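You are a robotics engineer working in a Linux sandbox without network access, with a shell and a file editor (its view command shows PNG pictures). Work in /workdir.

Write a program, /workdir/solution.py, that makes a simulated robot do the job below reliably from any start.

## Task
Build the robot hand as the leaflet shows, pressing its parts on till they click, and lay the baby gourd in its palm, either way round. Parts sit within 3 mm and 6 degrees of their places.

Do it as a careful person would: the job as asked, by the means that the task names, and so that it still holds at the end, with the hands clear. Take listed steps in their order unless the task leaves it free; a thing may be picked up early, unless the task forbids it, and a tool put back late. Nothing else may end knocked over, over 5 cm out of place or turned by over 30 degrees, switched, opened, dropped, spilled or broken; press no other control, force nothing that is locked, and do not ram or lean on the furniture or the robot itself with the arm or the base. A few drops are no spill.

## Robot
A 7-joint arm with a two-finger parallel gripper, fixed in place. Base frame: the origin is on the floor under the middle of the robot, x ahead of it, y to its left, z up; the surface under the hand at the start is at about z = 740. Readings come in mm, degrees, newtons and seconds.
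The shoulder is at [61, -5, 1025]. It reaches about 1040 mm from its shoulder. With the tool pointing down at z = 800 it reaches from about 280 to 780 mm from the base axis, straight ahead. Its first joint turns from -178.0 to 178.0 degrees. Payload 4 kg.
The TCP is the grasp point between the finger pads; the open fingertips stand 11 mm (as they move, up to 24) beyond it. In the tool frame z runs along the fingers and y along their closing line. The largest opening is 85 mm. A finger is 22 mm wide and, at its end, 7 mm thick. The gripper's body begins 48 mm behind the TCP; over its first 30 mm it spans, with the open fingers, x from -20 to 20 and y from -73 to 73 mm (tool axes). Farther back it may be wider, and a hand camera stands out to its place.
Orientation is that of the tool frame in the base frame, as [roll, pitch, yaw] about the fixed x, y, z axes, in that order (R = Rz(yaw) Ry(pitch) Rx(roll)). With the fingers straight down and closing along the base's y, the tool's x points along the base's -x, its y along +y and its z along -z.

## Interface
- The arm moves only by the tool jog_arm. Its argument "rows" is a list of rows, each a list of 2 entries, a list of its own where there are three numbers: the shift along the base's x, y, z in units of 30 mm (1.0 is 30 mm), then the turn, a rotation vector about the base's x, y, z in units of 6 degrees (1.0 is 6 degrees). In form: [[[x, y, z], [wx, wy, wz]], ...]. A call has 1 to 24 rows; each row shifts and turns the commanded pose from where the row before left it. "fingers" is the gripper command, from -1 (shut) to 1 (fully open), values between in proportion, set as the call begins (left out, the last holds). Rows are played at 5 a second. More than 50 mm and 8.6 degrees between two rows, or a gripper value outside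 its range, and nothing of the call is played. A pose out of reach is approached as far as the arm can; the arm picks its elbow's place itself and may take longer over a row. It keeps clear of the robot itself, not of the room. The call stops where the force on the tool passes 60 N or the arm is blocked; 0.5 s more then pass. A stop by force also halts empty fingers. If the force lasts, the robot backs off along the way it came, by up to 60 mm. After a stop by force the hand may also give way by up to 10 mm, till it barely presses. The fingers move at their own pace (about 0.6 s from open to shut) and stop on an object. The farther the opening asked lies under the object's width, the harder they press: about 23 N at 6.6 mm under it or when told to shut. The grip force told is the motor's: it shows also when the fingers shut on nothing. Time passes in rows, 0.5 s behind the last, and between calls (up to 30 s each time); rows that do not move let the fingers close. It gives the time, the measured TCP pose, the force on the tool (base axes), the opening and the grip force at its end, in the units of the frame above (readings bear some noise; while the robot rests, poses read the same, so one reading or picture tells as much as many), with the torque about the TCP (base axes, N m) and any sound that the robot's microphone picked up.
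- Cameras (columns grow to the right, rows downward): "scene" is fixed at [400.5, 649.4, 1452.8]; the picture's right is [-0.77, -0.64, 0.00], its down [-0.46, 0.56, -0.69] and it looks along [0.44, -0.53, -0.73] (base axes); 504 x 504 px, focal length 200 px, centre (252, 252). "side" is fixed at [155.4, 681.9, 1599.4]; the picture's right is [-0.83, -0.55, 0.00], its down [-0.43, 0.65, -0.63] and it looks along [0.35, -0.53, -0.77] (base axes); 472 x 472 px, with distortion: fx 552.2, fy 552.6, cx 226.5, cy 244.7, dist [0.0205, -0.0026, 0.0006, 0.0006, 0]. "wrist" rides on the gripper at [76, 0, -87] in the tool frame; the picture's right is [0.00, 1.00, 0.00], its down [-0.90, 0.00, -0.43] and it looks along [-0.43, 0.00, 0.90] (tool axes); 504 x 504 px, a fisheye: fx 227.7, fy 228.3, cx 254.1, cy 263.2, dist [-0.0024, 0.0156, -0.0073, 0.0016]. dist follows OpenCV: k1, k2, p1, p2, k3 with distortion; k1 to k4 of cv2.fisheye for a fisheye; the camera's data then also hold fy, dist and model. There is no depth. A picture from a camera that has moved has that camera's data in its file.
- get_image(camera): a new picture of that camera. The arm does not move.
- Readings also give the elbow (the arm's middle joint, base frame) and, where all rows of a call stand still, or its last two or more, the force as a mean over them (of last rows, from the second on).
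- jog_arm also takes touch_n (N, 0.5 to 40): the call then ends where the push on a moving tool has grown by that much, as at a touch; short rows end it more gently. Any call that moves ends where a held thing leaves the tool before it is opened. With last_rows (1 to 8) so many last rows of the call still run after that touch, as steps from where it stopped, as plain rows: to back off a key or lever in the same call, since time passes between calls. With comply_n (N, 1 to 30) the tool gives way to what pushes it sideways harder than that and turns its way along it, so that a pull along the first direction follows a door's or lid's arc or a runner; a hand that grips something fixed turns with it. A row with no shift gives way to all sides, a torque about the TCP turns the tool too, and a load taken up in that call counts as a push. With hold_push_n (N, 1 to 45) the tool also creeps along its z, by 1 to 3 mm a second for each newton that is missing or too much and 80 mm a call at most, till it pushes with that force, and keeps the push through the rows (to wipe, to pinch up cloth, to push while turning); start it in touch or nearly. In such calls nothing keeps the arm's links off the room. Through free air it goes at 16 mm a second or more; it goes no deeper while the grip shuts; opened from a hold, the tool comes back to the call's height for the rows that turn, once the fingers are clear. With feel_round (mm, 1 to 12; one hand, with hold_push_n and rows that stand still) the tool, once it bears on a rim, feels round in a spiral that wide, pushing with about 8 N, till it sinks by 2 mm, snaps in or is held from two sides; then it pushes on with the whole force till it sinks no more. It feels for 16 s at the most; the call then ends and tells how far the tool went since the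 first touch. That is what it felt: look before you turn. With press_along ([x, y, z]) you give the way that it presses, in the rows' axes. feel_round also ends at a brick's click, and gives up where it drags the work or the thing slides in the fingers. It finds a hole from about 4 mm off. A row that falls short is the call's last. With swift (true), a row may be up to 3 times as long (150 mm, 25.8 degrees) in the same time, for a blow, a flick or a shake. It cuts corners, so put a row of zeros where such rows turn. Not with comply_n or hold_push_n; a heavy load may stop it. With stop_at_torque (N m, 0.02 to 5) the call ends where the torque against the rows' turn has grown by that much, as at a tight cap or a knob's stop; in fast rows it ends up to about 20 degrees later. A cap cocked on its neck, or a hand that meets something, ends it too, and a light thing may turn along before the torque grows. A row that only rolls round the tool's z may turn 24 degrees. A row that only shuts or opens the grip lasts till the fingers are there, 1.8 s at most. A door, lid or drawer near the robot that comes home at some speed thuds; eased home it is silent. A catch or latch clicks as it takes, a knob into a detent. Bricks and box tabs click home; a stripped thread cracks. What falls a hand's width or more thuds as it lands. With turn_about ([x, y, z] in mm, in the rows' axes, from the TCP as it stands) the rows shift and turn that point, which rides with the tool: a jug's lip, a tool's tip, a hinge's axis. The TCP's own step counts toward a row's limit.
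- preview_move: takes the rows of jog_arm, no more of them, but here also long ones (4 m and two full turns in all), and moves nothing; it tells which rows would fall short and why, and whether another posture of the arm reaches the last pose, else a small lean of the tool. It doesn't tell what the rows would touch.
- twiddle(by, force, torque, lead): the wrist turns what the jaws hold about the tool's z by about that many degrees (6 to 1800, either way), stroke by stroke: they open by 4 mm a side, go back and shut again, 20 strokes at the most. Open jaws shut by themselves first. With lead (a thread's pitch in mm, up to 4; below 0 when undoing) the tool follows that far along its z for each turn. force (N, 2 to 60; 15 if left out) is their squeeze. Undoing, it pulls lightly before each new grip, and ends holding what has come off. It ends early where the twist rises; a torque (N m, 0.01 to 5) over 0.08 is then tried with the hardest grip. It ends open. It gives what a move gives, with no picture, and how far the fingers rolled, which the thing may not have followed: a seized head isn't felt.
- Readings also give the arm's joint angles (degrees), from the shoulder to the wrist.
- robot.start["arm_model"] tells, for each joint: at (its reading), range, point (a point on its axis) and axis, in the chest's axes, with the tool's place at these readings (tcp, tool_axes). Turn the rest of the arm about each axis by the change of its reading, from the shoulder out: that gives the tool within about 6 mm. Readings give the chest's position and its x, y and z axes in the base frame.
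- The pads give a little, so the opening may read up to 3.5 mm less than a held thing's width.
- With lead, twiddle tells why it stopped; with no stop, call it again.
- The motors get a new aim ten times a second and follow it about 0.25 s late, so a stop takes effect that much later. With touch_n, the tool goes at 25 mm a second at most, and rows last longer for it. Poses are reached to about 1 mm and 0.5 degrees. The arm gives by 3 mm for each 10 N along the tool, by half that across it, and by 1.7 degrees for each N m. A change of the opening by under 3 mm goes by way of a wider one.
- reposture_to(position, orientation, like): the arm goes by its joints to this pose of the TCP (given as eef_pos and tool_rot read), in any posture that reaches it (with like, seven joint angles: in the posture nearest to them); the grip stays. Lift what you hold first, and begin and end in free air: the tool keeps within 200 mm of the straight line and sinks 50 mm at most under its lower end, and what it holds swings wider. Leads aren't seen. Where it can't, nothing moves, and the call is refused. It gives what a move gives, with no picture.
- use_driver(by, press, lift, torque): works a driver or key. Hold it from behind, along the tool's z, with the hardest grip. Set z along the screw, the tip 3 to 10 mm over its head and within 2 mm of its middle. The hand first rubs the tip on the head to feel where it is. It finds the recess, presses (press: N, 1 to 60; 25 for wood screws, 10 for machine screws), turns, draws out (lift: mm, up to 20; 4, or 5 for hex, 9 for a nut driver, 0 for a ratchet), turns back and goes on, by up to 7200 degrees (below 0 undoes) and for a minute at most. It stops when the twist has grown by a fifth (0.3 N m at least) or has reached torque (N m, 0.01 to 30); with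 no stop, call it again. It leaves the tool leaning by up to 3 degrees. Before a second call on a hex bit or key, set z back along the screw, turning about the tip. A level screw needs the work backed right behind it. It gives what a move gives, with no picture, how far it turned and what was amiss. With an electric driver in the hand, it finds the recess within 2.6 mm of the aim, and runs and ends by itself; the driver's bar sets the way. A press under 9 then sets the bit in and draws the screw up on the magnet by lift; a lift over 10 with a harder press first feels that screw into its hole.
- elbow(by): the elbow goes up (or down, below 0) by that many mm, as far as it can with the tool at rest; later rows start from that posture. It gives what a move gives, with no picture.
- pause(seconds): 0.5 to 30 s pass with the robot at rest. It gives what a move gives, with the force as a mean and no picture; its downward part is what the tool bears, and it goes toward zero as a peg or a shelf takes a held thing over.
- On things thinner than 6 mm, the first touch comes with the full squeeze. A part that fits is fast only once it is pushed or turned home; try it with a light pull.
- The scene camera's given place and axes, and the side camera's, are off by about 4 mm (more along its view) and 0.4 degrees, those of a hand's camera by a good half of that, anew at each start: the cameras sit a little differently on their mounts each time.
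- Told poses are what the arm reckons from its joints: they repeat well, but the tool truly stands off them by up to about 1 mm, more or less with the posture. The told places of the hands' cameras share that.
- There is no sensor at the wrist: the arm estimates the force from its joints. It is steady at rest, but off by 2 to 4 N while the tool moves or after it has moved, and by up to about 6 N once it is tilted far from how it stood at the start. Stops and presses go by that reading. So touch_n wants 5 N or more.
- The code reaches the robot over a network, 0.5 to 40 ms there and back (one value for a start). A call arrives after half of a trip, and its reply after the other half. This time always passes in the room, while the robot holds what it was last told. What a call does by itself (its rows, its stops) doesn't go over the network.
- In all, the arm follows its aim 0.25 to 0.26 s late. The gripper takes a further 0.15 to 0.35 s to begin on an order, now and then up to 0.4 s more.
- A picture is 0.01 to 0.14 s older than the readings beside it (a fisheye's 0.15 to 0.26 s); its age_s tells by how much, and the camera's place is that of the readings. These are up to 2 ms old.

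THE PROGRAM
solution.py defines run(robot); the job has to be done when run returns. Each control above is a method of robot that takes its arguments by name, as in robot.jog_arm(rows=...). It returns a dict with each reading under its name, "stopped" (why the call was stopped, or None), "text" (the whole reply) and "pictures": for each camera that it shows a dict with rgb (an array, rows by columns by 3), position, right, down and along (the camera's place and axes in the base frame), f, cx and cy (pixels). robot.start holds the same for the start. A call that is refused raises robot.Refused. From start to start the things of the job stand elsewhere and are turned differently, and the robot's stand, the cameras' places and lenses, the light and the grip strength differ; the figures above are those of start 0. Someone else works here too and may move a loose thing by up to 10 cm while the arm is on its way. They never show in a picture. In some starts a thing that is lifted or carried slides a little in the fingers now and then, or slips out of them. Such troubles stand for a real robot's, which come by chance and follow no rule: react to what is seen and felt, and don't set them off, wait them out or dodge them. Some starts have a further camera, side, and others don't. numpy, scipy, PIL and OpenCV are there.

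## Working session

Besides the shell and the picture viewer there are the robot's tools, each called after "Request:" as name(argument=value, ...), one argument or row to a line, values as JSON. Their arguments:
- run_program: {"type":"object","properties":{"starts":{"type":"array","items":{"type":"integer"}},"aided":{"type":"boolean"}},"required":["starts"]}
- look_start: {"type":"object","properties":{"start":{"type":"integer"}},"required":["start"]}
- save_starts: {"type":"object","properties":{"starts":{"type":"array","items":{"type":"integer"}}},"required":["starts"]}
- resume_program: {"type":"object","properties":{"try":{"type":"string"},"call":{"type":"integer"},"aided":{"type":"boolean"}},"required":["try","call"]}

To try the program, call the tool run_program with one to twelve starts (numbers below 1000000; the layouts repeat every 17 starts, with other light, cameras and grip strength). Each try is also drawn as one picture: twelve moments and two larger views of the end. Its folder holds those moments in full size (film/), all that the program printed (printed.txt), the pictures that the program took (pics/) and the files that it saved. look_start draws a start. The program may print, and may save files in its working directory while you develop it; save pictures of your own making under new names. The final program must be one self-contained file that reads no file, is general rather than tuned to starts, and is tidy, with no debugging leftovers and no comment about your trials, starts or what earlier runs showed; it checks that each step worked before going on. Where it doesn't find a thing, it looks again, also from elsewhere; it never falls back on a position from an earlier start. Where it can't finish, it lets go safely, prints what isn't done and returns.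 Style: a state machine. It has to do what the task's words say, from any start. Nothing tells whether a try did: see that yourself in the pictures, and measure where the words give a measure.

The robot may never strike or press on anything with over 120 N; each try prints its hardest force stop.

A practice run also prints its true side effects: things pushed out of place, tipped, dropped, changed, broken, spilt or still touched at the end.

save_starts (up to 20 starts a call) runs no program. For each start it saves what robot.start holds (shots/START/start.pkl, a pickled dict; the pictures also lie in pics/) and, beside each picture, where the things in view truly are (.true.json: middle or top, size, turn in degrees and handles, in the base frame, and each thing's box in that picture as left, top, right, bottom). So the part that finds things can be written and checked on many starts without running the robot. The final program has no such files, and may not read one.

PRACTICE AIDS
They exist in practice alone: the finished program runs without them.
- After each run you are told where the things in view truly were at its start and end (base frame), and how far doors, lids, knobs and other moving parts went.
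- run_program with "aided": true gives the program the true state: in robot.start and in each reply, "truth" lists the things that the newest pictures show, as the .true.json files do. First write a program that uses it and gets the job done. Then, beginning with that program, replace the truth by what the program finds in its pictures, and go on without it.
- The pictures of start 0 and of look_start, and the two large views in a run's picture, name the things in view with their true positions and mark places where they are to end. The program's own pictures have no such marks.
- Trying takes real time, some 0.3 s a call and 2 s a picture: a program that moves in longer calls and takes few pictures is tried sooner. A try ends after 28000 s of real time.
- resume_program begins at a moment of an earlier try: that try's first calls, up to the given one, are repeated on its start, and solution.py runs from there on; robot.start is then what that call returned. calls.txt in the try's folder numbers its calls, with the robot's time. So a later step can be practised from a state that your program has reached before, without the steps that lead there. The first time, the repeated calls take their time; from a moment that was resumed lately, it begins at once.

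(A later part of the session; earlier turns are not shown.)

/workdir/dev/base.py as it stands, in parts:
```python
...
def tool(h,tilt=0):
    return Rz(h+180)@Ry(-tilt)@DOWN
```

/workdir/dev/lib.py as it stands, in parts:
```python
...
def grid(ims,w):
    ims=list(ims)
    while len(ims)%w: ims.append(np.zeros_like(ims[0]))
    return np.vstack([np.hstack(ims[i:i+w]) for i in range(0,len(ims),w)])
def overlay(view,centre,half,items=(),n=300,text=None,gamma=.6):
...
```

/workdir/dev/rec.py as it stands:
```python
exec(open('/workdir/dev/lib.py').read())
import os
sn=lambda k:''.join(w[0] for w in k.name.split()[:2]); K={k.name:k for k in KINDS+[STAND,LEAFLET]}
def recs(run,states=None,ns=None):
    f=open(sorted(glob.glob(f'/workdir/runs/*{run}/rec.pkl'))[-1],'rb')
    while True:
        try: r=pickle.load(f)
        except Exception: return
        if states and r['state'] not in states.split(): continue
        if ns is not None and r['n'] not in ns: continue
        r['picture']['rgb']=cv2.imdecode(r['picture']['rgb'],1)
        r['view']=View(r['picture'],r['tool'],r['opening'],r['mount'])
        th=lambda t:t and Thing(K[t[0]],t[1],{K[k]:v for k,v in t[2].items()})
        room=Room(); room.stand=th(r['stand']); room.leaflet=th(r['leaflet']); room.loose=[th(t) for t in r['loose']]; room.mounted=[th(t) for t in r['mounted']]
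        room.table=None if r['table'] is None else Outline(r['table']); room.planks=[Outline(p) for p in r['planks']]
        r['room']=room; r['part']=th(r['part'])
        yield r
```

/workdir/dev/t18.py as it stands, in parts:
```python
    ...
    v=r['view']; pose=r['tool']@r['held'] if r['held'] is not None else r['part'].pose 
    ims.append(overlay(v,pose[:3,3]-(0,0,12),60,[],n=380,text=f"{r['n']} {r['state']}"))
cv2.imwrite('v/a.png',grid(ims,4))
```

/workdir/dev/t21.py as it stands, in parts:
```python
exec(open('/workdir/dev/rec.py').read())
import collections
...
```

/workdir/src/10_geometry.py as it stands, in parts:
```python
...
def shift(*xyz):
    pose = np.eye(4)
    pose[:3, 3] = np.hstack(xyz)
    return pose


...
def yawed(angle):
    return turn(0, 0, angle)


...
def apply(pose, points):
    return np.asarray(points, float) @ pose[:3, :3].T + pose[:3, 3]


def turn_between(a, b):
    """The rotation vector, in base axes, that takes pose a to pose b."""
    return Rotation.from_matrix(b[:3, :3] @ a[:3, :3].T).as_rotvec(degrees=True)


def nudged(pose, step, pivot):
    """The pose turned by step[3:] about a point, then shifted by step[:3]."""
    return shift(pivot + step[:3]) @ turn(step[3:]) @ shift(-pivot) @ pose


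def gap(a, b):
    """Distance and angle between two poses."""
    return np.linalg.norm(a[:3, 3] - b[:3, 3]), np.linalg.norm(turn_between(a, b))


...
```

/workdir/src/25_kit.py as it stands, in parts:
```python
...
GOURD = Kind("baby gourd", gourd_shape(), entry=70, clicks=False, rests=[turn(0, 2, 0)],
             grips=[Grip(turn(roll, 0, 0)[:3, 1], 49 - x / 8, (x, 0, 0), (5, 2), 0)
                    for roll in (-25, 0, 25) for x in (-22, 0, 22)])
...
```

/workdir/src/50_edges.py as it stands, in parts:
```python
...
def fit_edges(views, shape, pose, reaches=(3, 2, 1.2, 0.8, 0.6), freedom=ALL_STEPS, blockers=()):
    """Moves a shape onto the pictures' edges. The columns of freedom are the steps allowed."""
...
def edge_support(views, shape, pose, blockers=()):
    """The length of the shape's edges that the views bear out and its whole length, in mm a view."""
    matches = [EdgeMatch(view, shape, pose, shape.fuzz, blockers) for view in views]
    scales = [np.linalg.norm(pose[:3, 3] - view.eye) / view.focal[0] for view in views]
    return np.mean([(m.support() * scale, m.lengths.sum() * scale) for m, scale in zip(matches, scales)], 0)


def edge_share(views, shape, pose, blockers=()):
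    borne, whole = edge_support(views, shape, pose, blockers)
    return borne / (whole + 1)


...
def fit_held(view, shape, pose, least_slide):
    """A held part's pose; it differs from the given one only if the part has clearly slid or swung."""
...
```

```bash
cd /workdir && cat src/20_shape.py src/30_gripper.py src/40_view.py src/55_room.py src/75_plan.py
```

```text
# ---------------------------------------------------------------------------
# Shapes: unions of convex solids, with flat marks on them
# ---------------------------------------------------------------------------

def rectangle(half_x, half_y, z, x=0.0, y=0.0):
    return [(x + i * half_x, y + j * half_y, z) for i, j in ((-1, -1), (1, -1), (1, 1), (-1, 1))]


def box(half_x, half_y, low, high, x=0.0, y=0.0):
    return rectangle(half_x, half_y, low, x, y) + rectangle(half_x, half_y, high, x, y)


def prism(half_x, profile):
    return [(x, y, z) for x in (-half_x, half_x) for y, z in profile]


def ring(count):
    angles = (np.arange(count) + 0.5) * 2 * np.pi / count
    return np.column_stack([np.cos(angles), np.sin(angles)])


def along_edge(a, b, spacing):
    count = max(1, round(np.linalg.norm(b - a) / spacing))
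    return a + np.outer((np.arange(count) + 0.5) / count, b - a), np.linalg.norm(b - a) / count


def over_face(corners, normal, spacing):
    """Evenly spread points of a flat convex polygon, and the area that each stands for."""
    centre = corners.mean(0)
    u = unit(np.cross(normal, np.eye(3)[np.argmin(abs(normal))]))
    axes = np.array([u, np.cross(normal, u)])
    flat = (corners - centre) @ axes.T
    outline = ConvexHull(flat)
    ticks = [along_edge(np.array([low]), np.array([high]), spacing)[0][:, 0]
             for low, high in zip(flat.min(0), flat.max(0))]
    cells = np.array(list(itertools.product(*ticks)))
    cells = cells[(cells @ outline.equations[:, :2].T + outline.equations[:, 2] < 0).all(1)]
    points = centre + cells @ axes if len(cells) else centre[None]
    return points, outline.volume / len(points)


class Solid:
    """A convex body. A round one shows only its outline, a sharp one all its edges."""

    def __init__(self, corners, colour=None, round_=False):
        self.corners = np.array(corners, float)
        self.colour, self.round = colour, round_
        planes = ConvexHull(self.corners).equations
        self.planes = planes[np.unique(planes.round(4) + 0.0, axis=0, return_index=True)[1]]
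        self.on_plane = abs(self.heights(self.corners)) < 1e-5

    def heights(self, points):
        return points @ self.planes[:, :3].T + self.planes[:, 3]

    def outside(self, points):
        """About how far outside the points are; below 0 within."""
        return self.heights(points).max(-1)

    def faces(self):
        return [(self.corners[on], plane[:3]) for on, plane in zip(self.on_plane.T, self.planes)]

    def edges(self):
        shared = self.on_plane.T.astype(int) @ self.on_plane
        for i, j in zip(*np.nonzero(np.triu(shared == 2, 1))):
            a, b = self.corners[self.on_plane[:, i] & self.on_plane[:, j]]
            yield a, b, self.planes[i, :3], self.planes[j, :3]

    def hides(self, points, eye):
        start = self.heights(points) + 0.05
        rate = self.heights(eye) - start + 1e-9
        crossing = -start / rate
        enter = np.where(rate < 0, crossing, 0).max(1)
        leave = np.where(rate > 0, crossing, 1).min(1)
        return enter < leave


class Shape:
    """What a thing looks like: points on its edges and on its faces, in its own frame.

    A mark is (corners in order, outward normal, colour). The hollow is a solid that is cut out
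    of the others, and fuzz is how far the real outline may stray from theirs.
    """

    def __init__(self, solids, marks=(), spacing=3.0, hollow=None, fuzz=0.8):
        self.solids, self.hollow, self.fuzz = solids, hollow, fuzz
        self.corners = np.vstack([s.corners for s in solids])
        self.centre = (self.corners.min(0) + self.corners.max(0)) / 2
        self.half_size = np.ptp(self.corners, axis=0) / 2
        self.top = self.corners[self.corners[:, 2] == self.corners[:, 2].max()].mean(0)
        self.radius = np.linalg.norm(self.corners - self.centre, axis=1).max()
        marks = [(np.array(c, float), unit(n), colour) for c, n, colour in marks]
        self._sample_edges(marks, spacing)
        self._sample_faces(marks, spacing)

    def _exposed(self, points, own, margin):
        keep = np.ones(len(points), bool)
        for solid in self.solids:
            if solid is not own:
                keep &= solid.outside(points) > margin
        return points[keep]

    def _is_seam(self, point, normals, own):
        """Whether a face runs on, flush or nearly, into that of another solid."""
        return any((solid.planes[abs(solid.heights(point)) < 0.01, :3] @ normals.T > 0.9).any()
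                   for solid in self.solids if solid is not own and solid.outside(point) < 0.01)

    def _sample_edges(self, marks, spacing):
        edges = [(*edge, not s.round, s) for s in self.solids for edge in s.edges()]
        edges += [(a, b, normal, normal, True, None) for corners, normal, _ in marks
                  for a, b in zip(corners, np.roll(corners, 1, 0))]
        rows = []
        for a, b, left, right, sharp, solid in edges:
            points, length = along_edge(a, b, spacing)
            if solid and self._is_seam((a + b) / 2, np.array([left, right]), solid):
                continue
            rows += [np.hstack([p, unit(b - a) * length, left, right, sharp])
                     for p in self._exposed(points, solid, -0.05)]
        rows = np.array(rows)
        self.edge_points, self.edge_spans = rows[:, 0:3], rows[:, 3:6]
        self.edge_left, self.edge_right = rows[:, 6:9], rows[:, 9:12]
        self.edge_sharp = rows[:, 12] > 0

    def _sample_faces(self, marks, spacing):
        rows, colours = [], []
        for solid in self.solids:
            for corners, normal in solid.faces():
                points, area = over_face(corners, normal, spacing)
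                points = self._exposed(points, solid, 0.01)
                rows += [np.hstack([p, normal * area]) for p in points]
                colours += [solid.colour] * len(points)
        rows = np.array(rows)
        self.skin, self.skin_areas = rows[:, :3], rows[:, 3:]
        self.skin_colours = np.array(colours, object)
        for corners, normal, colour in marks:
            patch = Solid(np.vstack([corners - normal, corners + normal]))
            self.skin_colours[patch.outside(self.skin) < 0] = colour

    def outside(self, points):
        distances = np.min([solid.outside(points) for solid in self.solids], 0)
        return np.maximum(distances, -self.hollow.outside(points)) if self.hollow else distances

    def distance(self, points, limit):
        """About how near the nearest of the points comes, up to a limit."""
        near = points[(abs(points - self.centre) < self.half_size + limit).all(1)]
        return self.outside(near).min(initial=limit) if len(near) else limit

    def visible_edges(self, eye):
        sight = eye - self.edge_points
        left = (sight * self.edge_left).sum(1) > 0
        right = (sight * self.edge_right).sum(1) > 0
        seen = np.flatnonzero(np.where(self.edge_sharp, left | right, left ^ right))
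        for solid in self.solids if len(self.solids) > 1 else ():
            seen = seen[~solid.hides(self.edge_points[seen], eye)]
        return seen


# ---------------------------------------------------------------------------
# The gripper, in the tool frame
# ---------------------------------------------------------------------------

FULL_OPENING, PAD_HALF_WIDTH = 85.0, 11.0
CAMERA_MOUNT = frame([-0.9027, 0, -0.4302], [-0.4302, 0, 0.9027], [75.7, 0, -86.5])


def barrel(radius, low, high):
    return [(*(radius * p), z) for p in ring(12) for z in (low, high)]


PALM_SOLID = Solid(rectangle(22, 30, -62) + barrel(40, -80, -145))
WRIST_SOLIDS = [
    Solid(barrel(49, -140, -360)),
    Solid(box(20, 17, -76, -130, x=82) + box(10, 17, -115, -145, x=40)),
    Solid(box(24, 50, -132, -205, x=58)),
    Solid(box(14, 20, -100, -150, x=-48)),
]


def tip_reach(opening):
    """How far beyond the TCP the fingertips stand; they swing on links."""
    return np.sqrt(57.15 ** 2 - (opening / 2 - 6.5) ** 2) - 33.4


@lru_cache(maxsize=None)
def finger_solids(opening):
    h, t = opening / 2, tip_reach(opening)
    profiles = [
        (PAD_HALF_WIDTH, [(h, t), (h + 7, t), (h + 8, t - 38), (h, t - 38)]),
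        (14.0, [(h + 3, t - 34), (h + 14, t - 34), (h + 31, t - 47), (h + 31, t - 58), (h, t - 50)]),
        (19.5, [(h + 1, t - 40), (h + 13, t - 44), (22, -80), (4, -70)]),
        (14.0, [(h + 19, t - 50), (h + 31, t - 52), (72, -84), (66, -95), (46, -90)]),
    ]
    return [Solid(prism(half_x, [(side * y, z) for y, z in profile]))
            for half_x, profile in profiles for side in (-1, 1)]


def outer_points(solids, spacing):
    return np.vstack([points for solid in solids for points in (
        solid.corners, *(along_edge(a, b, spacing)[0] for a, b, _, _ in solid.edges()),
        *(over_face(corners, normal, spacing)[0] for corners, normal in solid.faces()))])


BODY_POINTS = outer_points([PALM_SOLID, *WRIST_SOLIDS], 22.0)


@lru_cache(maxsize=None)
def gripper_points(opening):
    solids = finger_solids(opening)
    return np.vstack([outer_points(solids[:2], 6.0), outer_points(solids[2:], 12.0), BODY_POINTS])


# ---------------------------------------------------------------------------
# Pictures
# ---------------------------------------------------------------------------

def lookup(image, pixels):
    """Bilinear samples of an image at an array of (column, row) places."""
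    grid = np.ascontiguousarray(pixels, np.float32).reshape(len(pixels), -1, 2)
    values = cv2.remap(image, grid, None, cv2.INTER_LINEAR)
    return values.reshape(pixels.shape[:-1] + image.shape[2:])


def ramp(value, start, end):
    return np.clip((value - start) / (end - start), 0, 1)


def log_colours(tones):
    """Brightness, red over green and green over blue, as logarithms."""
    red, green, blue = np.moveaxis(np.log(tones + 8), -1, 0)
    return np.stack([green, red - green, green - blue], -1)


TABLE_HUE = np.array([0.35, 0.76])
TABLE, WOOD, BLACK, GREY, LIGHT, ORANGE, GREEN = range(7)


def colour_classes(colours):
    """Shares of the seven classes above, from log colours relative to the table's."""
    greyness = np.maximum(colours[..., 2] / -0.6, 0)
    redness = colours[..., 1] + 0.25 * greyness
    shade = colours[..., 0] - 0.5 * greyness
    orange, green = ramp(redness, 0.08, 0.18), ramp(redness, -0.08, -0.18)
    plain = 1 - orange - green
    dark, black = plain * ramp(shade, -0.55, -0.8), plain * ramp(shade, -1.0, -1.3)
    light = (plain - dark) * ramp(greyness, 0.68, 0.85)
    wood = (plain - dark - light) * ramp(greyness, 0.2, 0.36)
    return np.stack([plain - dark - light - wood, wood, black, dark - black, light, orange, green], -1)


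class View:
    """One picture with its camera. A wrist picture also knows the tool's pose and opening."""

    def __init__(self, picture, tool=None, opening=None, mount=CAMERA_MOUNT):
        self.rgb = np.asarray(picture["rgb"])
        self.focal = np.array([picture["f"], picture.get("fy", picture["f"])])
        self.middle = np.array([picture["cx"], picture["cy"]]) - 0.5
        self.fisheye = picture.get("model") == "fisheye"
        self.dist = np.array(picture.get("dist", np.zeros(4)), float)
        self.tool, self.opening = tool, opening
        if tool is None:
            self.pose = frame(picture["down"], picture["along"], picture["position"])
        else:
            self.pose = tool @ mount
        self.tones = cv2.GaussianBlur(self.rgb.astype(np.float32), None, 0.7)
        self.usable = self._usable_pixels()
        self.table_colour = self._table_colour()

    @property
    def eye(self):
        return self.pose[:3, 3]

    def remount(self, mount):
        self.pose = self.tool @ mount

    def project(self, points):
        local = (points - self.eye) @ self.pose[:3, :3]
        across = np.hypot(local[..., 0], local[..., 1]) + 1e-9
        k = self.dist
        if self.fisheye:
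            r = np.arctan2(across, local[..., 2])
            s = np.minimum(r * r, 2.0)
            r = r * (1 + s * (k[0] + s * (k[1] + s * (k[2] + s * k[3]))))
        else:
            r = across / np.maximum(local[..., 2], 1.0)
            s = np.minimum(r * r, 2.0)
            r = r * (1 + s * (k[0] + s * k[1]))
        return local[..., :2] * (r / across)[..., None] * self.focal + self.middle

    def shows(self, points):
        return lookup(self.usable, self.project(points)) > 254

    def classes(self, points):
        """The colour classes seen at the points; all zero where the picture doesn't show them."""
        pixels = self.project(points)
        colours = log_colours(lookup(self.tones, pixels)) - self.table_colour
        return colour_classes(colours) * (lookup(self.usable, pixels) > 254)[..., None]

    def _table_colour(self):
        colours = log_colours(self.tones[::4, ::4][self.usable[::4, ::4] > 0])
        table = colours[(abs(colours[:, 1:] - TABLE_HUE) < (0.1, 0.16)).all(1)]
        return np.median(table, 0) if len(table) > 50 else np.float32([np.median(colours[:, 0]), *TABLE_HUE])

    def _usable_pixels(self):
        mask = np.full(self.rgb.shape[:2], 255, np.uint8)
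        if self.fisheye:
            rows, columns = np.indices(mask.shape)
            mask[np.hypot(columns - self.middle[0], rows - self.middle[1]) > 1.09 * self.focal[0]] = 0
        if self.tool is not None:
            for solid in finger_solids(round(self.opening)) + [PALM_SOLID]:
                rim = np.vstack([np.linspace(a, b, 5) for a, b, _, _ in solid.edges()])
                pixels = self.project(apply(self.tool, rim)).round().astype(np.int32)
                cv2.fillConvexPoly(mask, cv2.convexHull(pixels), 0)
        return cv2.erode(mask, np.ones((9, 9), np.uint8), borderValue=0)


# ---------------------------------------------------------------------------
# What is known of the table and the things on it
# ---------------------------------------------------------------------------

class Grid:
    """A level square of points round a centre."""

    def __init__(self, centre, half, cell):
        self.cell, self.size = cell, 2 * int(half / cell) + 1
        self.corner = np.asarray(centre[:2], float) - cell * (self.size // 2)

    def points(self, z):
        columns, rows = np.meshgrid(np.arange(self.size), np.arange(self.size))
        return np.dstack([self.place(np.dstack([columns, rows])), np.full(rows.shape, z)])

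    def place(self, cells):
        return self.corner + self.cell * np.asarray(cells)

    def cells(self, points):
        return np.rint((points[..., :2] - self.corner) / self.cell).astype(np.int32)

    def disc(self, diameter):
        return cv2.getStructuringElement(cv2.MORPH_ELLIPSE, (2 * int(diameter / self.cell / 2) + 1,) * 2)

    def footprint(self, points, margin=0.0):
        mask = np.zeros((self.size, self.size), np.uint8)
        cv2.fillConvexPoly(mask, cv2.convexHull(self.cells(points)), 1)
        return cv2.dilate(mask, self.disc(2 * margin)) > 0

    def regions(self, mask, width):
< truncated lines 345-365 >
...             for view in views)
    return total / (total.sum(-1, keepdims=True) + 1e-6)


class Room:
    def __init__(self):
        self.table, self.planks = None, []
        self.stand, self.leaflet = None, None
        self.loose, self.mounted = [], []
        self.tumbled = {*FINGER, *THUMB}    # the kinds that may well not be the right way up

    @property
    def things(self):
        return [thing for thing in (self.stand, self.leaflet) if thing] + self.mounted + self.loose

    def place_stand(self, pose):
        """Sets the stand's pose; what is mounted on it goes along."""
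        motion = pose @ inverse(self.stand.pose) if self.stand else np.eye(4)
        self.stand = Thing(STAND, pose)
        for thing in self.mounted:
            thing.pose = motion @ thing.pose

    def is_by_stand(self, place):
        return Outline(self.stand.corners[:, :2]).outside(place) < 40

    def ground(self, points):
        heights = np.full(points.shape[:-1], TABLE_Z)
        for plank in self.planks:
            heights[plank.outside(points) < 0] = PLANK_Z
        return heights

    def is_even(self, points):
        return np.ptp(self.ground(points)) == 0

    def lowered(self, shape, pose):
        """The pose moved up or down till the shape touches the table or a plank."""
        points = apply(pose, shape.edge_points)
        return shift(0, 0, (self.ground(points) - points[:, 2]).max()) @ pose

    def height_over_ground(self, points):
        low = points[points[:, 2] < points[:, 2].min() + PLANK_Z - TABLE_Z]
        return min([low[:, 2].min() - TABLE_Z]
                   + [np.maximum(low[:, 2] - PLANK_Z, plank.outside(low)).min() for plank in self.planks])

    def clearance(self, points, besides=None, limit=25.0):
        """How near the points come to the things, up to a limit."""
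        low, high = points.min(0), points.max(0)
        for thing in self.things:
            shape, centre = thing.kind.shape, thing.centre
            if thing is not besides and np.linalg.norm(centre - np.clip(centre, low, high)) < shape.radius + limit:
                limit = shape.distance(apply(inverse(thing.pose), points), limit)
        return limit

    def downhill(self, place, distance):
        """The way off a plank, if the place is within the distance of its edge."""
        for plank in self.planks:
            heights = plank.lines[:, :2] @ place[:2] + plank.lines[:, 2]
            if abs(heights.max()) < distance:
                return np.append(plank.lines[heights.argmax(), :2], 0)
        return None


# ---------------------------------------------------------------------------
# Choosing how to take a part and where to put it
# ---------------------------------------------------------------------------

STEEPEST_TILT = 61.0
HOVER = 50.0
GOURD_SWERVE = 2.0
RUB_GAP = 8.0

# A hold's tool pose is in the part's frame, a grasp's in the base frame. A plan's target is the
# part's pose when it is let go: in the stand's frame if the plan is final, else in the base frame.
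Hold = namedtuple("Hold", "grip tool cost")
Grasp = namedtuple("Grasp", "hold tool opening cost")
Plan = namedtuple("Plan", "grasp target final")


@lru_cache(maxsize=None)
def holds_of(kind):
    holds = []
    for grip in kind.grips:
        across = -UP if abs(grip.axis[2]) < 0.9 else (1, 0, 0)
        for side, pitch, depth in itertools.product((1, -1), range(0, 360, 10), grip.depths):
            tool = (frame(side * np.array(grip.axis), across, grip.point) @ turn(0, pitch, 0)
                    @ shift(0, 0, depth - tip_reach(grip.width)))
            holds.append(Hold(grip, tool, grip.cost + 0.25 * (grip.depths[0] - depth)))
    return holds


def points_down(tool):
    return -tool[2, 2] > np.cos(np.radians(STEEPEST_TILT))


def tool_cost(tool):
    return strain(tool) + (angle_between(tool[:3, 2], -UP) / 35) ** 2 if points_down(tool) else np.inf


def backed_off(tool, distance):
    """The tool moved upward, as steeply as it can go without either finger nearing what is between them."""
    return shift(distance * unit(UP - tool[:3, 1] * tool[2, 1])) @ tool


def room_for_fingers(room, tool, opening, besides):
    """The gripper's least clearance on its way down to a pose; below 0 if it would touch the ground."""
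    points = gripper_points(round(opening))
    if room.height_over_ground(apply(tool, points)) < 1.5:
        return -1.0
    least = 12.0
    for distance in (0, 15, 30, HOVER):
        least = room.clearance(apply(backed_off(tool, distance), points), besides, least)
        if least < 0:
            break
    return least


def bites(shape, tool, width):
    """Whether both pads reach well over a part's sides; the tool pose is in the part's frame."""
    patch = np.array([(x, 0, tip_reach(width) - z) for x in (-7.5, -4, 0, 4, 7.5) for z in (3.5, 7, 12)])
    return all(shape.distance(apply(tool, patch + (0, side * (width / 2 - 4), 0)), 1) < 0 for side in (-1, 1))


def fits_round(shape, hold):
    """Whether the gripper is clear of a part just before it shuts on it."""
    opening, skin = round(hold.grip.width + 4), apply(inverse(hold.tool), shape.skin)
    return (shape.distance(apply(hold.tool, gripper_points(opening)), 2) >= 0.8
            and all(pad.outside(skin).min() > 0 for pad in finger_solids(opening)[:2]))


def grasp_with(room, thing, hold, tool):
    """The best opening with which the fingers get round a thing at this tool pose, if any."""
    shape, width = thing.kind.shape, hold.grip.width
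    if (not bites(shape, inverse(thing.pose) @ tool, width) or not fits_round(shape, hold)
            or room.height_over_ground(apply(tool, gripper_points(round(width)))) < 1.5):
        return None
    options = []
    for opening in {min(width + extra, FULL_OPENING) for extra in (8, 14, 22, 30)}:
        own = shape.distance(apply(inverse(thing.pose) @ tool, gripper_points(round(opening))), 6)
        if own > 0.8:
            sideways = (opening - width) / 2 if gap(tool, thing.pose @ hold.tool)[1] < 1 else own
            options.append((min(sideways, 7, room_for_fingers(room, tool, opening, thing)), -opening))
    slack, opening = max(options, default=(0, 0))
    return Grasp(hold, tool, -opening, hold.cost + tool_cost(tool) + 0.4 * (7 - slack)) if slack > 1.5 else None


def grasps_of(thing):
    """Tool poses that would take a thing, cheapest first. Askew ones turn it as the fingers shut."""
    options = []
    for hold in holds_of(thing.kind):
        square = thing.pose @ hold.tool
        if square[2, 2] > -0.3:
            continue
        skews = [np.zeros(3)] + [angle * axis for axis in (UP, square[:3, 0]) for angle in (-14, 14, -28, 28)]
        for skew in skews:
            tool = nudged(square, np.hstack([0, 0, 0, skew]), apply(thing.pose, hold.grip.point))
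            cost = hold.cost + tool_cost(tool) + np.linalg.norm(skew) / 5
            if cost < np.inf:
                options.append((cost, hold, tool))
    return sorted(options, key=lambda option: option[0])


def mountings(room, kind, seat):
    """The holds in which a part can be brought to its seat, each with its cost and the part's pose there."""
    yaws = (0, 180) if kind.reversible or kind is GOURD else (0,)
    rolls = (0, -5, 5, -10, 10, -30, 30) if kind is GOURD else (0,)
    bed = next((thing for thing in room.mounted if thing.kind is PAD), None)
    options = []
    for yaw, roll, hold in itertools.product(yaws, rolls, holds_of(kind)):
        pitch = abs(angle_between(hold.tool[:3, 0], UP) - 90)
        if hold.grip.cost or hold.cost > 1 or pitch > 22 or hold.tool[2, 2] > 0:
            continue
        target = seat @ yawed(yaw) @ kind.rests[0] @ turn(roll, 0, 0)
        tool = target @ hold.tool
        fingers = apply(tool, gripper_points(round(hold.grip.width + 6)))
        if tool_cost(tool) < np.inf and (slack := room.clearance(fingers, bed, 6)) > 2:
            options.append((hold.cost + tool_cost(tool) + abs(roll) / 8 - 0.6 * slack, hold, target, pitch))
    least_pitch = min((option[3] for option in options), default=0)
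    return [option[:3] for option in options if option[3] < least_pitch + 6]


def free_spots(room, thing, count=5):
    """Open, even places within easy reach."""
    spots = Grid(SHOULDER, 640, 20.0).points(TABLE_Z).reshape(-1, 3)
    radius = np.linalg.norm((spots - SHOULDER)[:, :2], axis=1)
    size = thing.kind.shape.radius
    usable = (abs(radius - 500) < 140) & (room.table.outside(spots) < -size - 40)
    for plank in room.planks:
        usable &= (plank.outside(spots) > size + 15) | (plank.outside(spots) < -min(size + 55, 95))
    spots, radius = spots[usable], radius[usable]
    space = np.min([Outline(other.corners[:, :2]).outside(spots) for other in room.things if other is not thing], 0)
    detour = sum(np.linalg.norm(spots - end.centre, axis=1) for end in (thing, room.stand))
    cost = detour / 400 + abs(radius - 520) / 100 + np.maximum(0, size + 70 - space) / 12
    return spread_out(spots[np.argsort(cost)], 70, count)


def berths(room, thing, rest, onward_holds):
    """Poses in which a thing could be set down and taken up again in one of the holds, with their costs."""
    shape, found = thing.kind.shape, []
    for rank, spot in enumerate(free_spots(room, thing)):
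        for yaw in range(0, 360, 20):
            pose = room.lowered(shape, shift(spot) @ yawed(yaw) @ rest @ shift(-shape.centre))
            onward = min((tool_cost(pose @ hold.tool) for hold in onward_holds), default=0)
            if onward < np.inf and room.clearance(apply(pose, shape.skin), thing) > 15:
                found.append((onward + 0.4 * rank, pose))
    return found


def best_berth(room, thing, hold, options):
    ranked = [(cost + tool_cost(pose @ hold.tool), pose) for cost, pose in options]
    for cost, pose in sorted(ranked, key=lambda option: option[0])[:12]:
        if cost < np.inf and all(room_for_fingers(room, pose @ hold.tool, opening, thing) > 8
                                 for opening in (hold.grip.width, release_opening(hold))):
            return cost, pose
    return np.inf, None


def release_opening(hold):
    return min(hold.grip.width + 20, FULL_OPENING)


def is_among(tool, tools):
    return any(np.less(gap(tool, other), (12, 25)).all() for other in tools)


def plan_mounting(room, thing, options, avoid=()):
    """A way to take a thing straight to its seat."""
    plans = []
    for cost, hold, target in options:
        tool = thing.pose @ hold.tool
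        if tool_cost(tool) < 4 and not is_among(tool, avoid) and (grasp := grasp_with(room, thing, hold, tool)):
            plans.append((cost + grasp.cost, Plan(grasp, inverse(room.stand.pose) @ target, True)))
    return min(plans, key=lambda plan: plan[0])[1] if plans else None


def rocking_pose(kind, rest):
    """The nearest pose to a rest from which a part falls the right way up."""
    leans = [turn(side * lean, 0) for lean in np.diag(kind.rocking) for side in (1, -1)]
    return max(leans, key=lambda lean: lean[2, :3] @ rest[2, :3])


def turning_holds(kind, rest):
    """The holds that keep the gripper off the table with the part at that rest and in its rocking pose."""
    def clears(pose, hold):
        tool = pose @ hold.tool
        ground = apply(pose, kind.shape.corners)[:, 2].min()
        return points_down(tool) and apply(tool, gripper_points(round(hold.grip.width)))[:, 2].min() > ground + 2

    return [hold for hold in holds_of(kind) if clears(rest, hold) and clears(rocking_pose(kind, rest), hold)
            and bites(kind.shape, hold.tool, hold.grip.width) and fits_round(kind.shape, hold)]


def plan_fetching(room, thing, onward_holds, avoid=()):
    """A way to stand a thing upright in the open, or else to lay it there so that it can be stood up next."""
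    kind, upright = thing.kind, thing.kind.rests[0]
    options = [option for option in grasps_of(thing) if not is_among(option[2], avoid)]
    rests = sorted(kind.rests, key=lambda rest: -rest[2, :3] @ thing.pose[2, :3])
    aims = [(upright, onward_holds), (upright, ())]
    if rests[0] is not upright:
        aims += [(rocking_pose(kind, rests[0]), ())]
        aims += [(rest, holds) for rest in rests[:2] if (holds := turning_holds(kind, rest))]
    for rest, holds in aims:
        places = berths(room, thing, rest, holds)
        best_cost, best = np.inf, None
        for cost, hold, tool in options:
            if cost > best_cost - 1:
                break
            if points_down(rest @ hold.tool) and (grasp := grasp_with(room, thing, hold, tool)):
                berth_cost, berth = best_berth(room, thing, hold, places)
                total = berth_cost + max(cost, grasp.cost)
                if total < best_cost:
                    best_cost, best = total, Plan(grasp, berth, False)
        if best:
            return best
    return None


def plan_putting_back(room, thing, grasp, held):
    """A way to set down a thing that is in the fingers: upright if that can be, else as it hangs in them."""
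    hold = Hold(grasp.hold.grip, inverse(held), 0)
    for rest in (thing.kind.rests[0], FINGERS_DOWN @ held):
        _, berth = best_berth(room, thing, hold, berths(room, thing, shift(-rest[:3, 3]) @ rest, ()))
        if berth is not None:
            return Plan(grasp._replace(hold=hold), berth, False)
    return None


def side_holds(kind, overlap, heights):
    """Holds from the side, with the pads' corners so far over a part of a digit; shut, if they stand off it."""
    holds = []
    for (grip, across), side, pitch, height in itertools.product(
            (kind.grips[:2], kind.grips[1::-1]), (1, -1), (-46, -38, -30, 30, 38, 46), heights):
        way, reach = np.sign(pitch), tip_reach(grip.width if overlap > 0 else 0)
        middle = frame(side * np.array(grip.axis), -UP, (*grip.point[:2], height))
        tool = (middle @ shift(way * (overlap - across.width / 2), 0, 0) @ turn(0, pitch, 0)
                @ shift(-way * PAD_HALF_WIDTH, 0, -reach))
        holds.append(Hold(grip, tool, 2 * grip.cost + abs(height - heights[0]) / 4 + (abs(pitch) < 35) * overlap / 7))
    return holds


def plan_nip(room, thing):
    """A way to pinch a mounted part from the side, clear of the parts on top of it."""
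    grasps = [grasp_with(room, thing, hold, thing.pose @ hold.tool) for hold in side_holds(thing.kind, 7, (12, 15))
              if tool_cost(thing.pose @ hold.tool) < np.inf]
    return min(filter(None, grasps), key=lambda grasp: grasp.cost, default=None)


def plan_rub(room, thing):
    """A way to bring the shut fingers beside a mounted motor, which sits too low to be pinched from the side."""
    grasps = []
    for hold in side_holds(thing.kind, -RUB_GAP, (20,)):
        tool = thing.pose @ hold.tool
        if tool_cost(tool) < np.inf and (slack := room_for_fingers(room, tool, 0, None)) > 2:
            grasps.append(Grasp(hold, tool, 0, tool_cost(tool) - 0.3 * slack))
    return min(grasps, key=lambda grasp: grasp.cost, default=None)
```

```bash
cd /workdir && grep -n -B16 -A26 "pic 98$" runs/020_start15/log.txt | cut -c1-170 | grep -v "pic 9[3-6]"
```

```text
435-      #307 6 {'fingers': 1.0} 526.8 [581.5, 348.0, 832.3] [-179.6, 0.1, 33.3] F [-2.0, 1.0, -1.0] w 84.7 J [28, 55, -13, 60, 11, 66, -6]
437-      #309 7 {'fingers': 1.0} 528.8 [488.4, 267.1, 832.1] [179.8, 0.0, -2.5] F [-1.4, 0.1, 0.8] w 84.7 J [28, 40, -6, 91, 5, 49, -38]
439-   -> finger lower link [642.5 302.5 764.9] yaw -118.1 tilt 0.0 [('fl', 995, 0), ('fl', 919, 180), ('fl', 770, 90), ('fl', 763, 90), ('fl', 629, 105)] loose 10
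440-make_plan [10 left] t=528.8 real=536 cpu=35
441-   -> FINAL axis [1 0 0] holdcost 0.0 tilt 0 skew 0 open 38 cost 0.0 target [ 638.2 -145.   816. ] tilt 0
442-pick [10 left] t=528.8 real=536 cpu=35
443-      #311 7 {'fingers': -0.11} 531.3 [641.8, 302.9, 827.2] [179.8, 0.0, -28.1] F [-1.1, 0.9, -1.6] w 37.9 J [28, 59, 2, 51, -2, 71, -55]
444-      #312 pic 97
445-      #313 11 {'touch_n': 9} 534.1 [642.1, 302.7, 777.4] [-179.6, 0.0, -28.0] F [-1.8, 0.5, 0.8] w 37.9 J [28, 62, 2, 54, -2, 64, -54]
446-      #314 5 {'fingers': -1.0} 536.0 [642.1, 302.6, 777.2] [-179.6, 0.0, -28.0] F [-1.6, 0.5, 1.0] w 24.0 J [28, 62, 2, 54, -2, 64, -54]
447-      #315 3  537.1 [642.1, 302.5, 812.9] [-179.6, 0.0, -28.0] F [-0.5, 0.0, -1.4] w 24.0 J [28, 59, 2, 52, -2, 68, -54]
448-present [10 left] t=537.1 real=542 cpu=35
449-      #316 18  541.2 [639.8, -145.2, 872.9] [179.9, 0.0, -0.2] F [-1.9, -0.1, -0.6] w 24.0 J [-16, 48, -5, 66, 4, 66, 11]
450:      #317 pic 98
451-   -> slip [ 8.  29.6]
452-put_back [10 left] t=541.2 real=547 cpu=35
453-set_down [10 left] t=541.2 real=547 cpu=35
454-      #318 17  545.4 [580.4, 108.4, 808.0] [179.9, 29.7, 90.1] F [-1.1, 0.6, -1.7] w 24.0 J [20, 54, -13, 75, 39, 72, 42]
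455-      #319 pic 99
456-      #320 11 {'touch_n': 8} 548.2 [580.3, 108.0, 777.2] [179.9, 29.7, 90.1] F [-1.7, 1.2, -0.2] w 24.0 J [20, 57, -12, 76, 39, 69, 40]
457-      #321 5 {'fingers': 0.04} 550.3 [580.3, 108.0, 777.2] [179.9, 29.7, 90.1] F [-1.6, 0.8, -0.3] w 43.7 J [20, 57, -12, 76, 39, 69, 40]
458-      #322 7  552.2 [579.9, 107.9, 827.3] [179.9, 29.7, 90.1] F [-1.0, -0.6, -1.3] w 43.7 J [20, 53, -13, 75, 38, 74, 43]
459-inspect [10 left] t=552.2 real=556 cpu=35
460-      #323 9 {'fingers': 1.0} 554.5 [499.4, 123.6, 835.4] [179.8, -0.1, 50.4] F [-2.4, -0.9, 0.2] w 85.2 J [3, 36, -18, 101, 16, 45, 21]
461-      #324 pic 100
462-      #325 9 {'fingers': 1.0} 556.9 [447.9, 28.3, 834.8] [-179.8, 0.1, 4.0] F [-1.5, 0.4, -0.7] w 85.2 J [-1, 29, -6, 114, 5, 37, -5]
463-      #326 pic 101
464-      #327 6 {'fingers': 1.0} 558.7 [589.0, 78.5, 834.4] [-179.8, 0.0, 8.1] F [-1.7, -0.3, -0.4] w 85.2 J [4, 43, -8, 84, 6, 53, -5]
465-      #328 pic 102
466-   -> finger lower link [580.   80.4 764.9] yaw -0.2 tilt 0.0 [('fl', 920, 0), ('fl', 843, 179), ('fl', 692, 89), ('fl', 686, 92), ('fl', 571, 126)] loose 10
467-make_plan [10 left] t=558.7 real=562 cpu=36
468-   -> FINAL axis [1 0 0] holdcost 0.0 tilt 0 skew 0 open 38 cost 0.0 target [ 638.2 -145.   816. ] tilt 0
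469-pick [10 left] t=558.7 real=562 cpu=36
470-      #329 13 {'fingers': -0.11} 562.3 [580.9, 79.9, 827.8] [179.8, 0.0, 90.1] F [-0.4, 0.9, -0.2] w 37.9 J [-8, 46, -28, 86, 25, 54, 62]
471-      #330 pic 103
472-      #331 12 {'touch_n': 9} 565.3 [579.4, 79.5, 776.8] [179.9, 0.1, 89.6] F [-2.4, 0.5, -0.1] w 37.9 J [-6, 50, -26, 88, 27, 48, 60]
473-      #332 3  566.4 [580.8, 79.8, 778.2] [179.8, 0.1, 89.6] F [-2.9, 0.6, -0.5] w 37.9 J [-6, 50, -26, 88, 27, 48, 60]
474-      #333 3  567.5 [579.4, 80.6, 778.0] [-179.6, -0.3, 90.1] F [-1.1, -0.2, -0.1] w 37.9 J [-7, 50, -27, 88, 27, 48, 61]
475-      #334 3  568.6 [579.4, 79.9, 777.6] [179.8, 0.1, 89.6] F [-1.8, 0.2, 0.5] w 37.9 J [-6, 50, -26, 89, 27, 48, 60]
476-      #335 5 {'fingers': -1.0} 570.7 [579.4, 79.9, 777.6] [179.8, 0.1, 89.6] F [-1.9, 0.3, 0.2] w 24.0 J [-6, 50, -26, 89, 27, 48, 60]
```

```bash
cd /workdir && cat > dev/t20.py <<'E'
exec(open('/workdir/dev/rec.py').read())
ims=[]
for r in recs('020_start15',None,[98,99,104]):
    view=r['view']; shape=r['part'].kind.shape
    if r['n']==98: held=r['held']
    pose=r['tool']@(held if r['n']<100 else r['held'])
    pivot=apply(pose,shape.centre)
    fr=np.zeros((6,3)); fr[:3,0]=view.tool[:3,0]; fr[:3,1]=view.tool[:3,2]; fr[3:,2]=view.tool[:3,1]
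    res=[]
    for nm,p0 in (('as',pose),('rev',pose@shift(shape.top)@yawed(180)@shift(-shape.top))):
        fits=[fit_edges([view],shape,nudged(p0,fr@s,pivot),(1.5,1,.7),fr) for s in itertools.product(range(-9,10,3),range(-6,7,3),(-20,-10,0,10,20))]
        b=max(fits,key=lambda f:edge_share([view],shape,f)); res.append(b)
        print(r['n'],nm,round(edge_share([view],shape,b),2),(apply(b,shape.centre)-pivot)@view.tool[:3,:3],turn_between(p0,b)@view.tool[:3,:3],'plan share',round(edge_share([view],shape,p0),2))
    ims+=[overlay(view,pivot,36,[],n=300,text=f"{r['n']}",gamma=.8)]+[overlay(view,pivot,36,[(shape,p)],n=300,gamma=1.3,text=t) for t,p in (('plan',pose),('as',res[0]),('rev',res[1]))]
cv2.imwrite('/tmp/o.png',grid(ims,4))
E
python3 dev/t20.py
```

```text
98 as 0.66 [-6.68 -0.    0.09] [-0.   0.5  0. ] plan share 0.26
98 rev 0.68 [-1.05 -0.   -1.54] [0.   1.54 0.  ] plan share 0.24
99 as 0.64 [  4.01   0.   -12.17] [  0.   -27.21  -0.  ] plan share 0.17
99 rev 0.56 [ 6.52 -0.   -9.41] [  0.   -27.78  -0.  ] plan share 0.15
104 as 0.69 [ 6.   0.  -4.7] [-0.    7.19  0.  ] plan share 0.58
104 rev 0.64 [-2.06 -0.    6.11] [ 0.   -2.79 -0.  ] plan share 0.47
```

View /tmp/o.png

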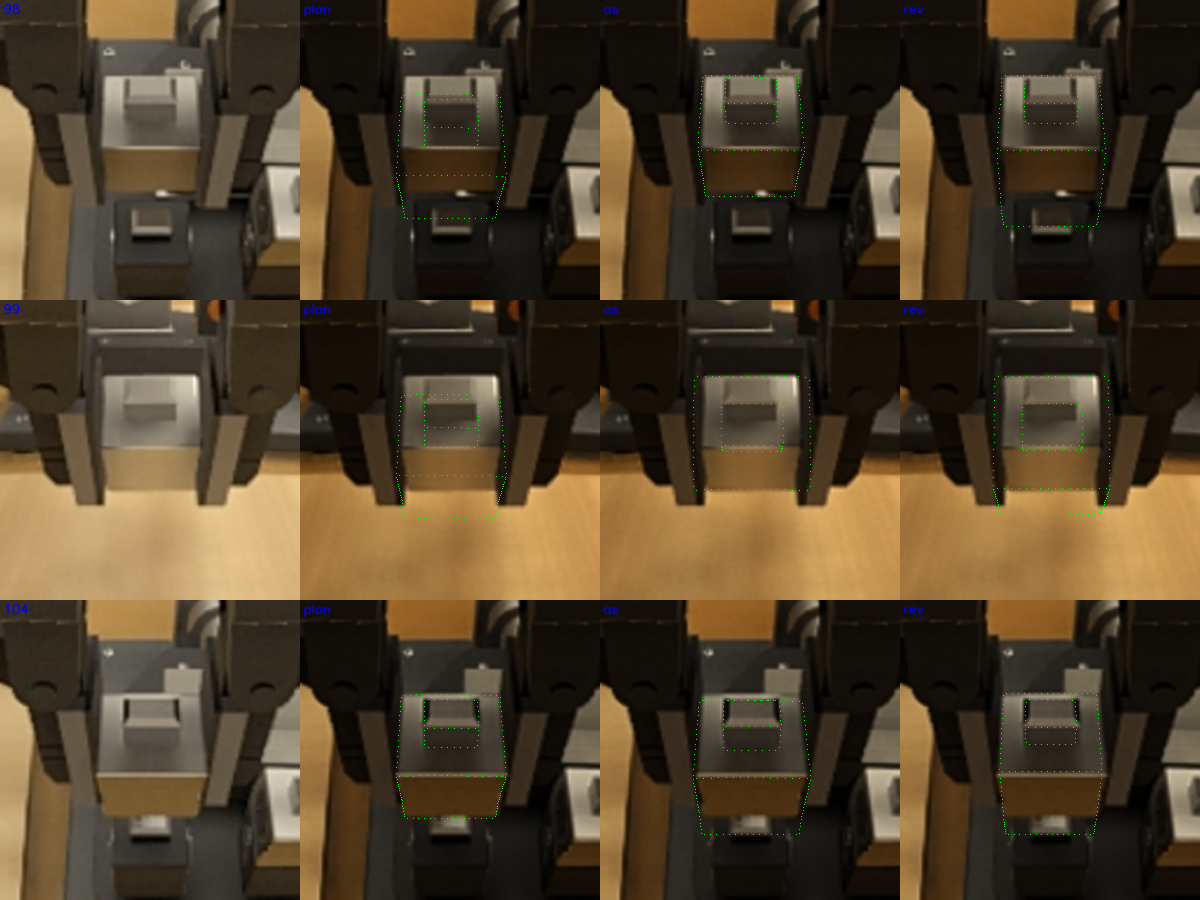

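```bash
cd /workdir && cat > dev/slips3.py <<'E'
exec(open('/workdir/dev/rec.py').read())
import sys
for d in sys.argv[1:]:
    run=d.split('/')[-1]
    for r in recs(run,'present'):
        if r['held'] is None or r['part'].kind is GOURD: continue
        view=r['view']; shape=r['part'].kind.shape; pose=r['tool']@r['held']
        pivot = apply(pose, shape.centre)
        def credit(fit):
            borne, whole = edge_support([view], shape, fit)
            return borne / np.sqrt(whole + 1)
        best=fit_held(view,shape,pose,0)
        fr=np.zeros((6,1)); fr[:3,0]=view.tool[:3,0]
        side=max((fit_edges([view],shape,nudged(pose,fr@[s],pivot),(1.5,1,.7),fr) for s in range(-12,13,2)),key=credit)
        sl=(side-pose)[:3,3]@view.tool[:3,0]
        print(run,r['n'],sn(r['part'].kind),*np.round(gap(best,pose),1),round(sl,1),round(credit(side)/credit(best),2),round(edge_share([view],shape,best),2),flush=True)
E
export OMP_NUM_THREADS=1 OPENBLAS_NUM_THREADS=1
(python3 dev/slips3.py runs/034_* runs/030_* > /tmp/c.txt 2>&1 &) ; python3 dev/slips3.py runs/035_* runs/020_* > /tmp/d.txt 2>&1; sleep 15; cat /tmp/c.txt /tmp/d.txt | wc -l; cat /tmp/c.txt /tmp/d.txt | awk '($6>2.5||$6<-2.5) && $7>0.9'; echo; cat /tmp/c.txt /tmp/d.txt | sort -k8 -n | head -6
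```

```text
505
020_start15 98 fl 3.4 4.4 -6.7 1.43 0.44

034_start43 43 pp 0.2 0.4 0.0 0.97 0.42
020_start26 56 pp 1.2 0.2 -0.5 0.94 0.43
035_start37 49 pp 3.6 1.2 0.9 0.73 0.43
020_start15 98 fl 3.4 4.4 -6.7 1.43 0.44
020_start25 30 db 1.2 0.3 -1.2 1.06 0.44
034_start44 45 pp 0.2 0.1 -0.1 1.01 0.44
```

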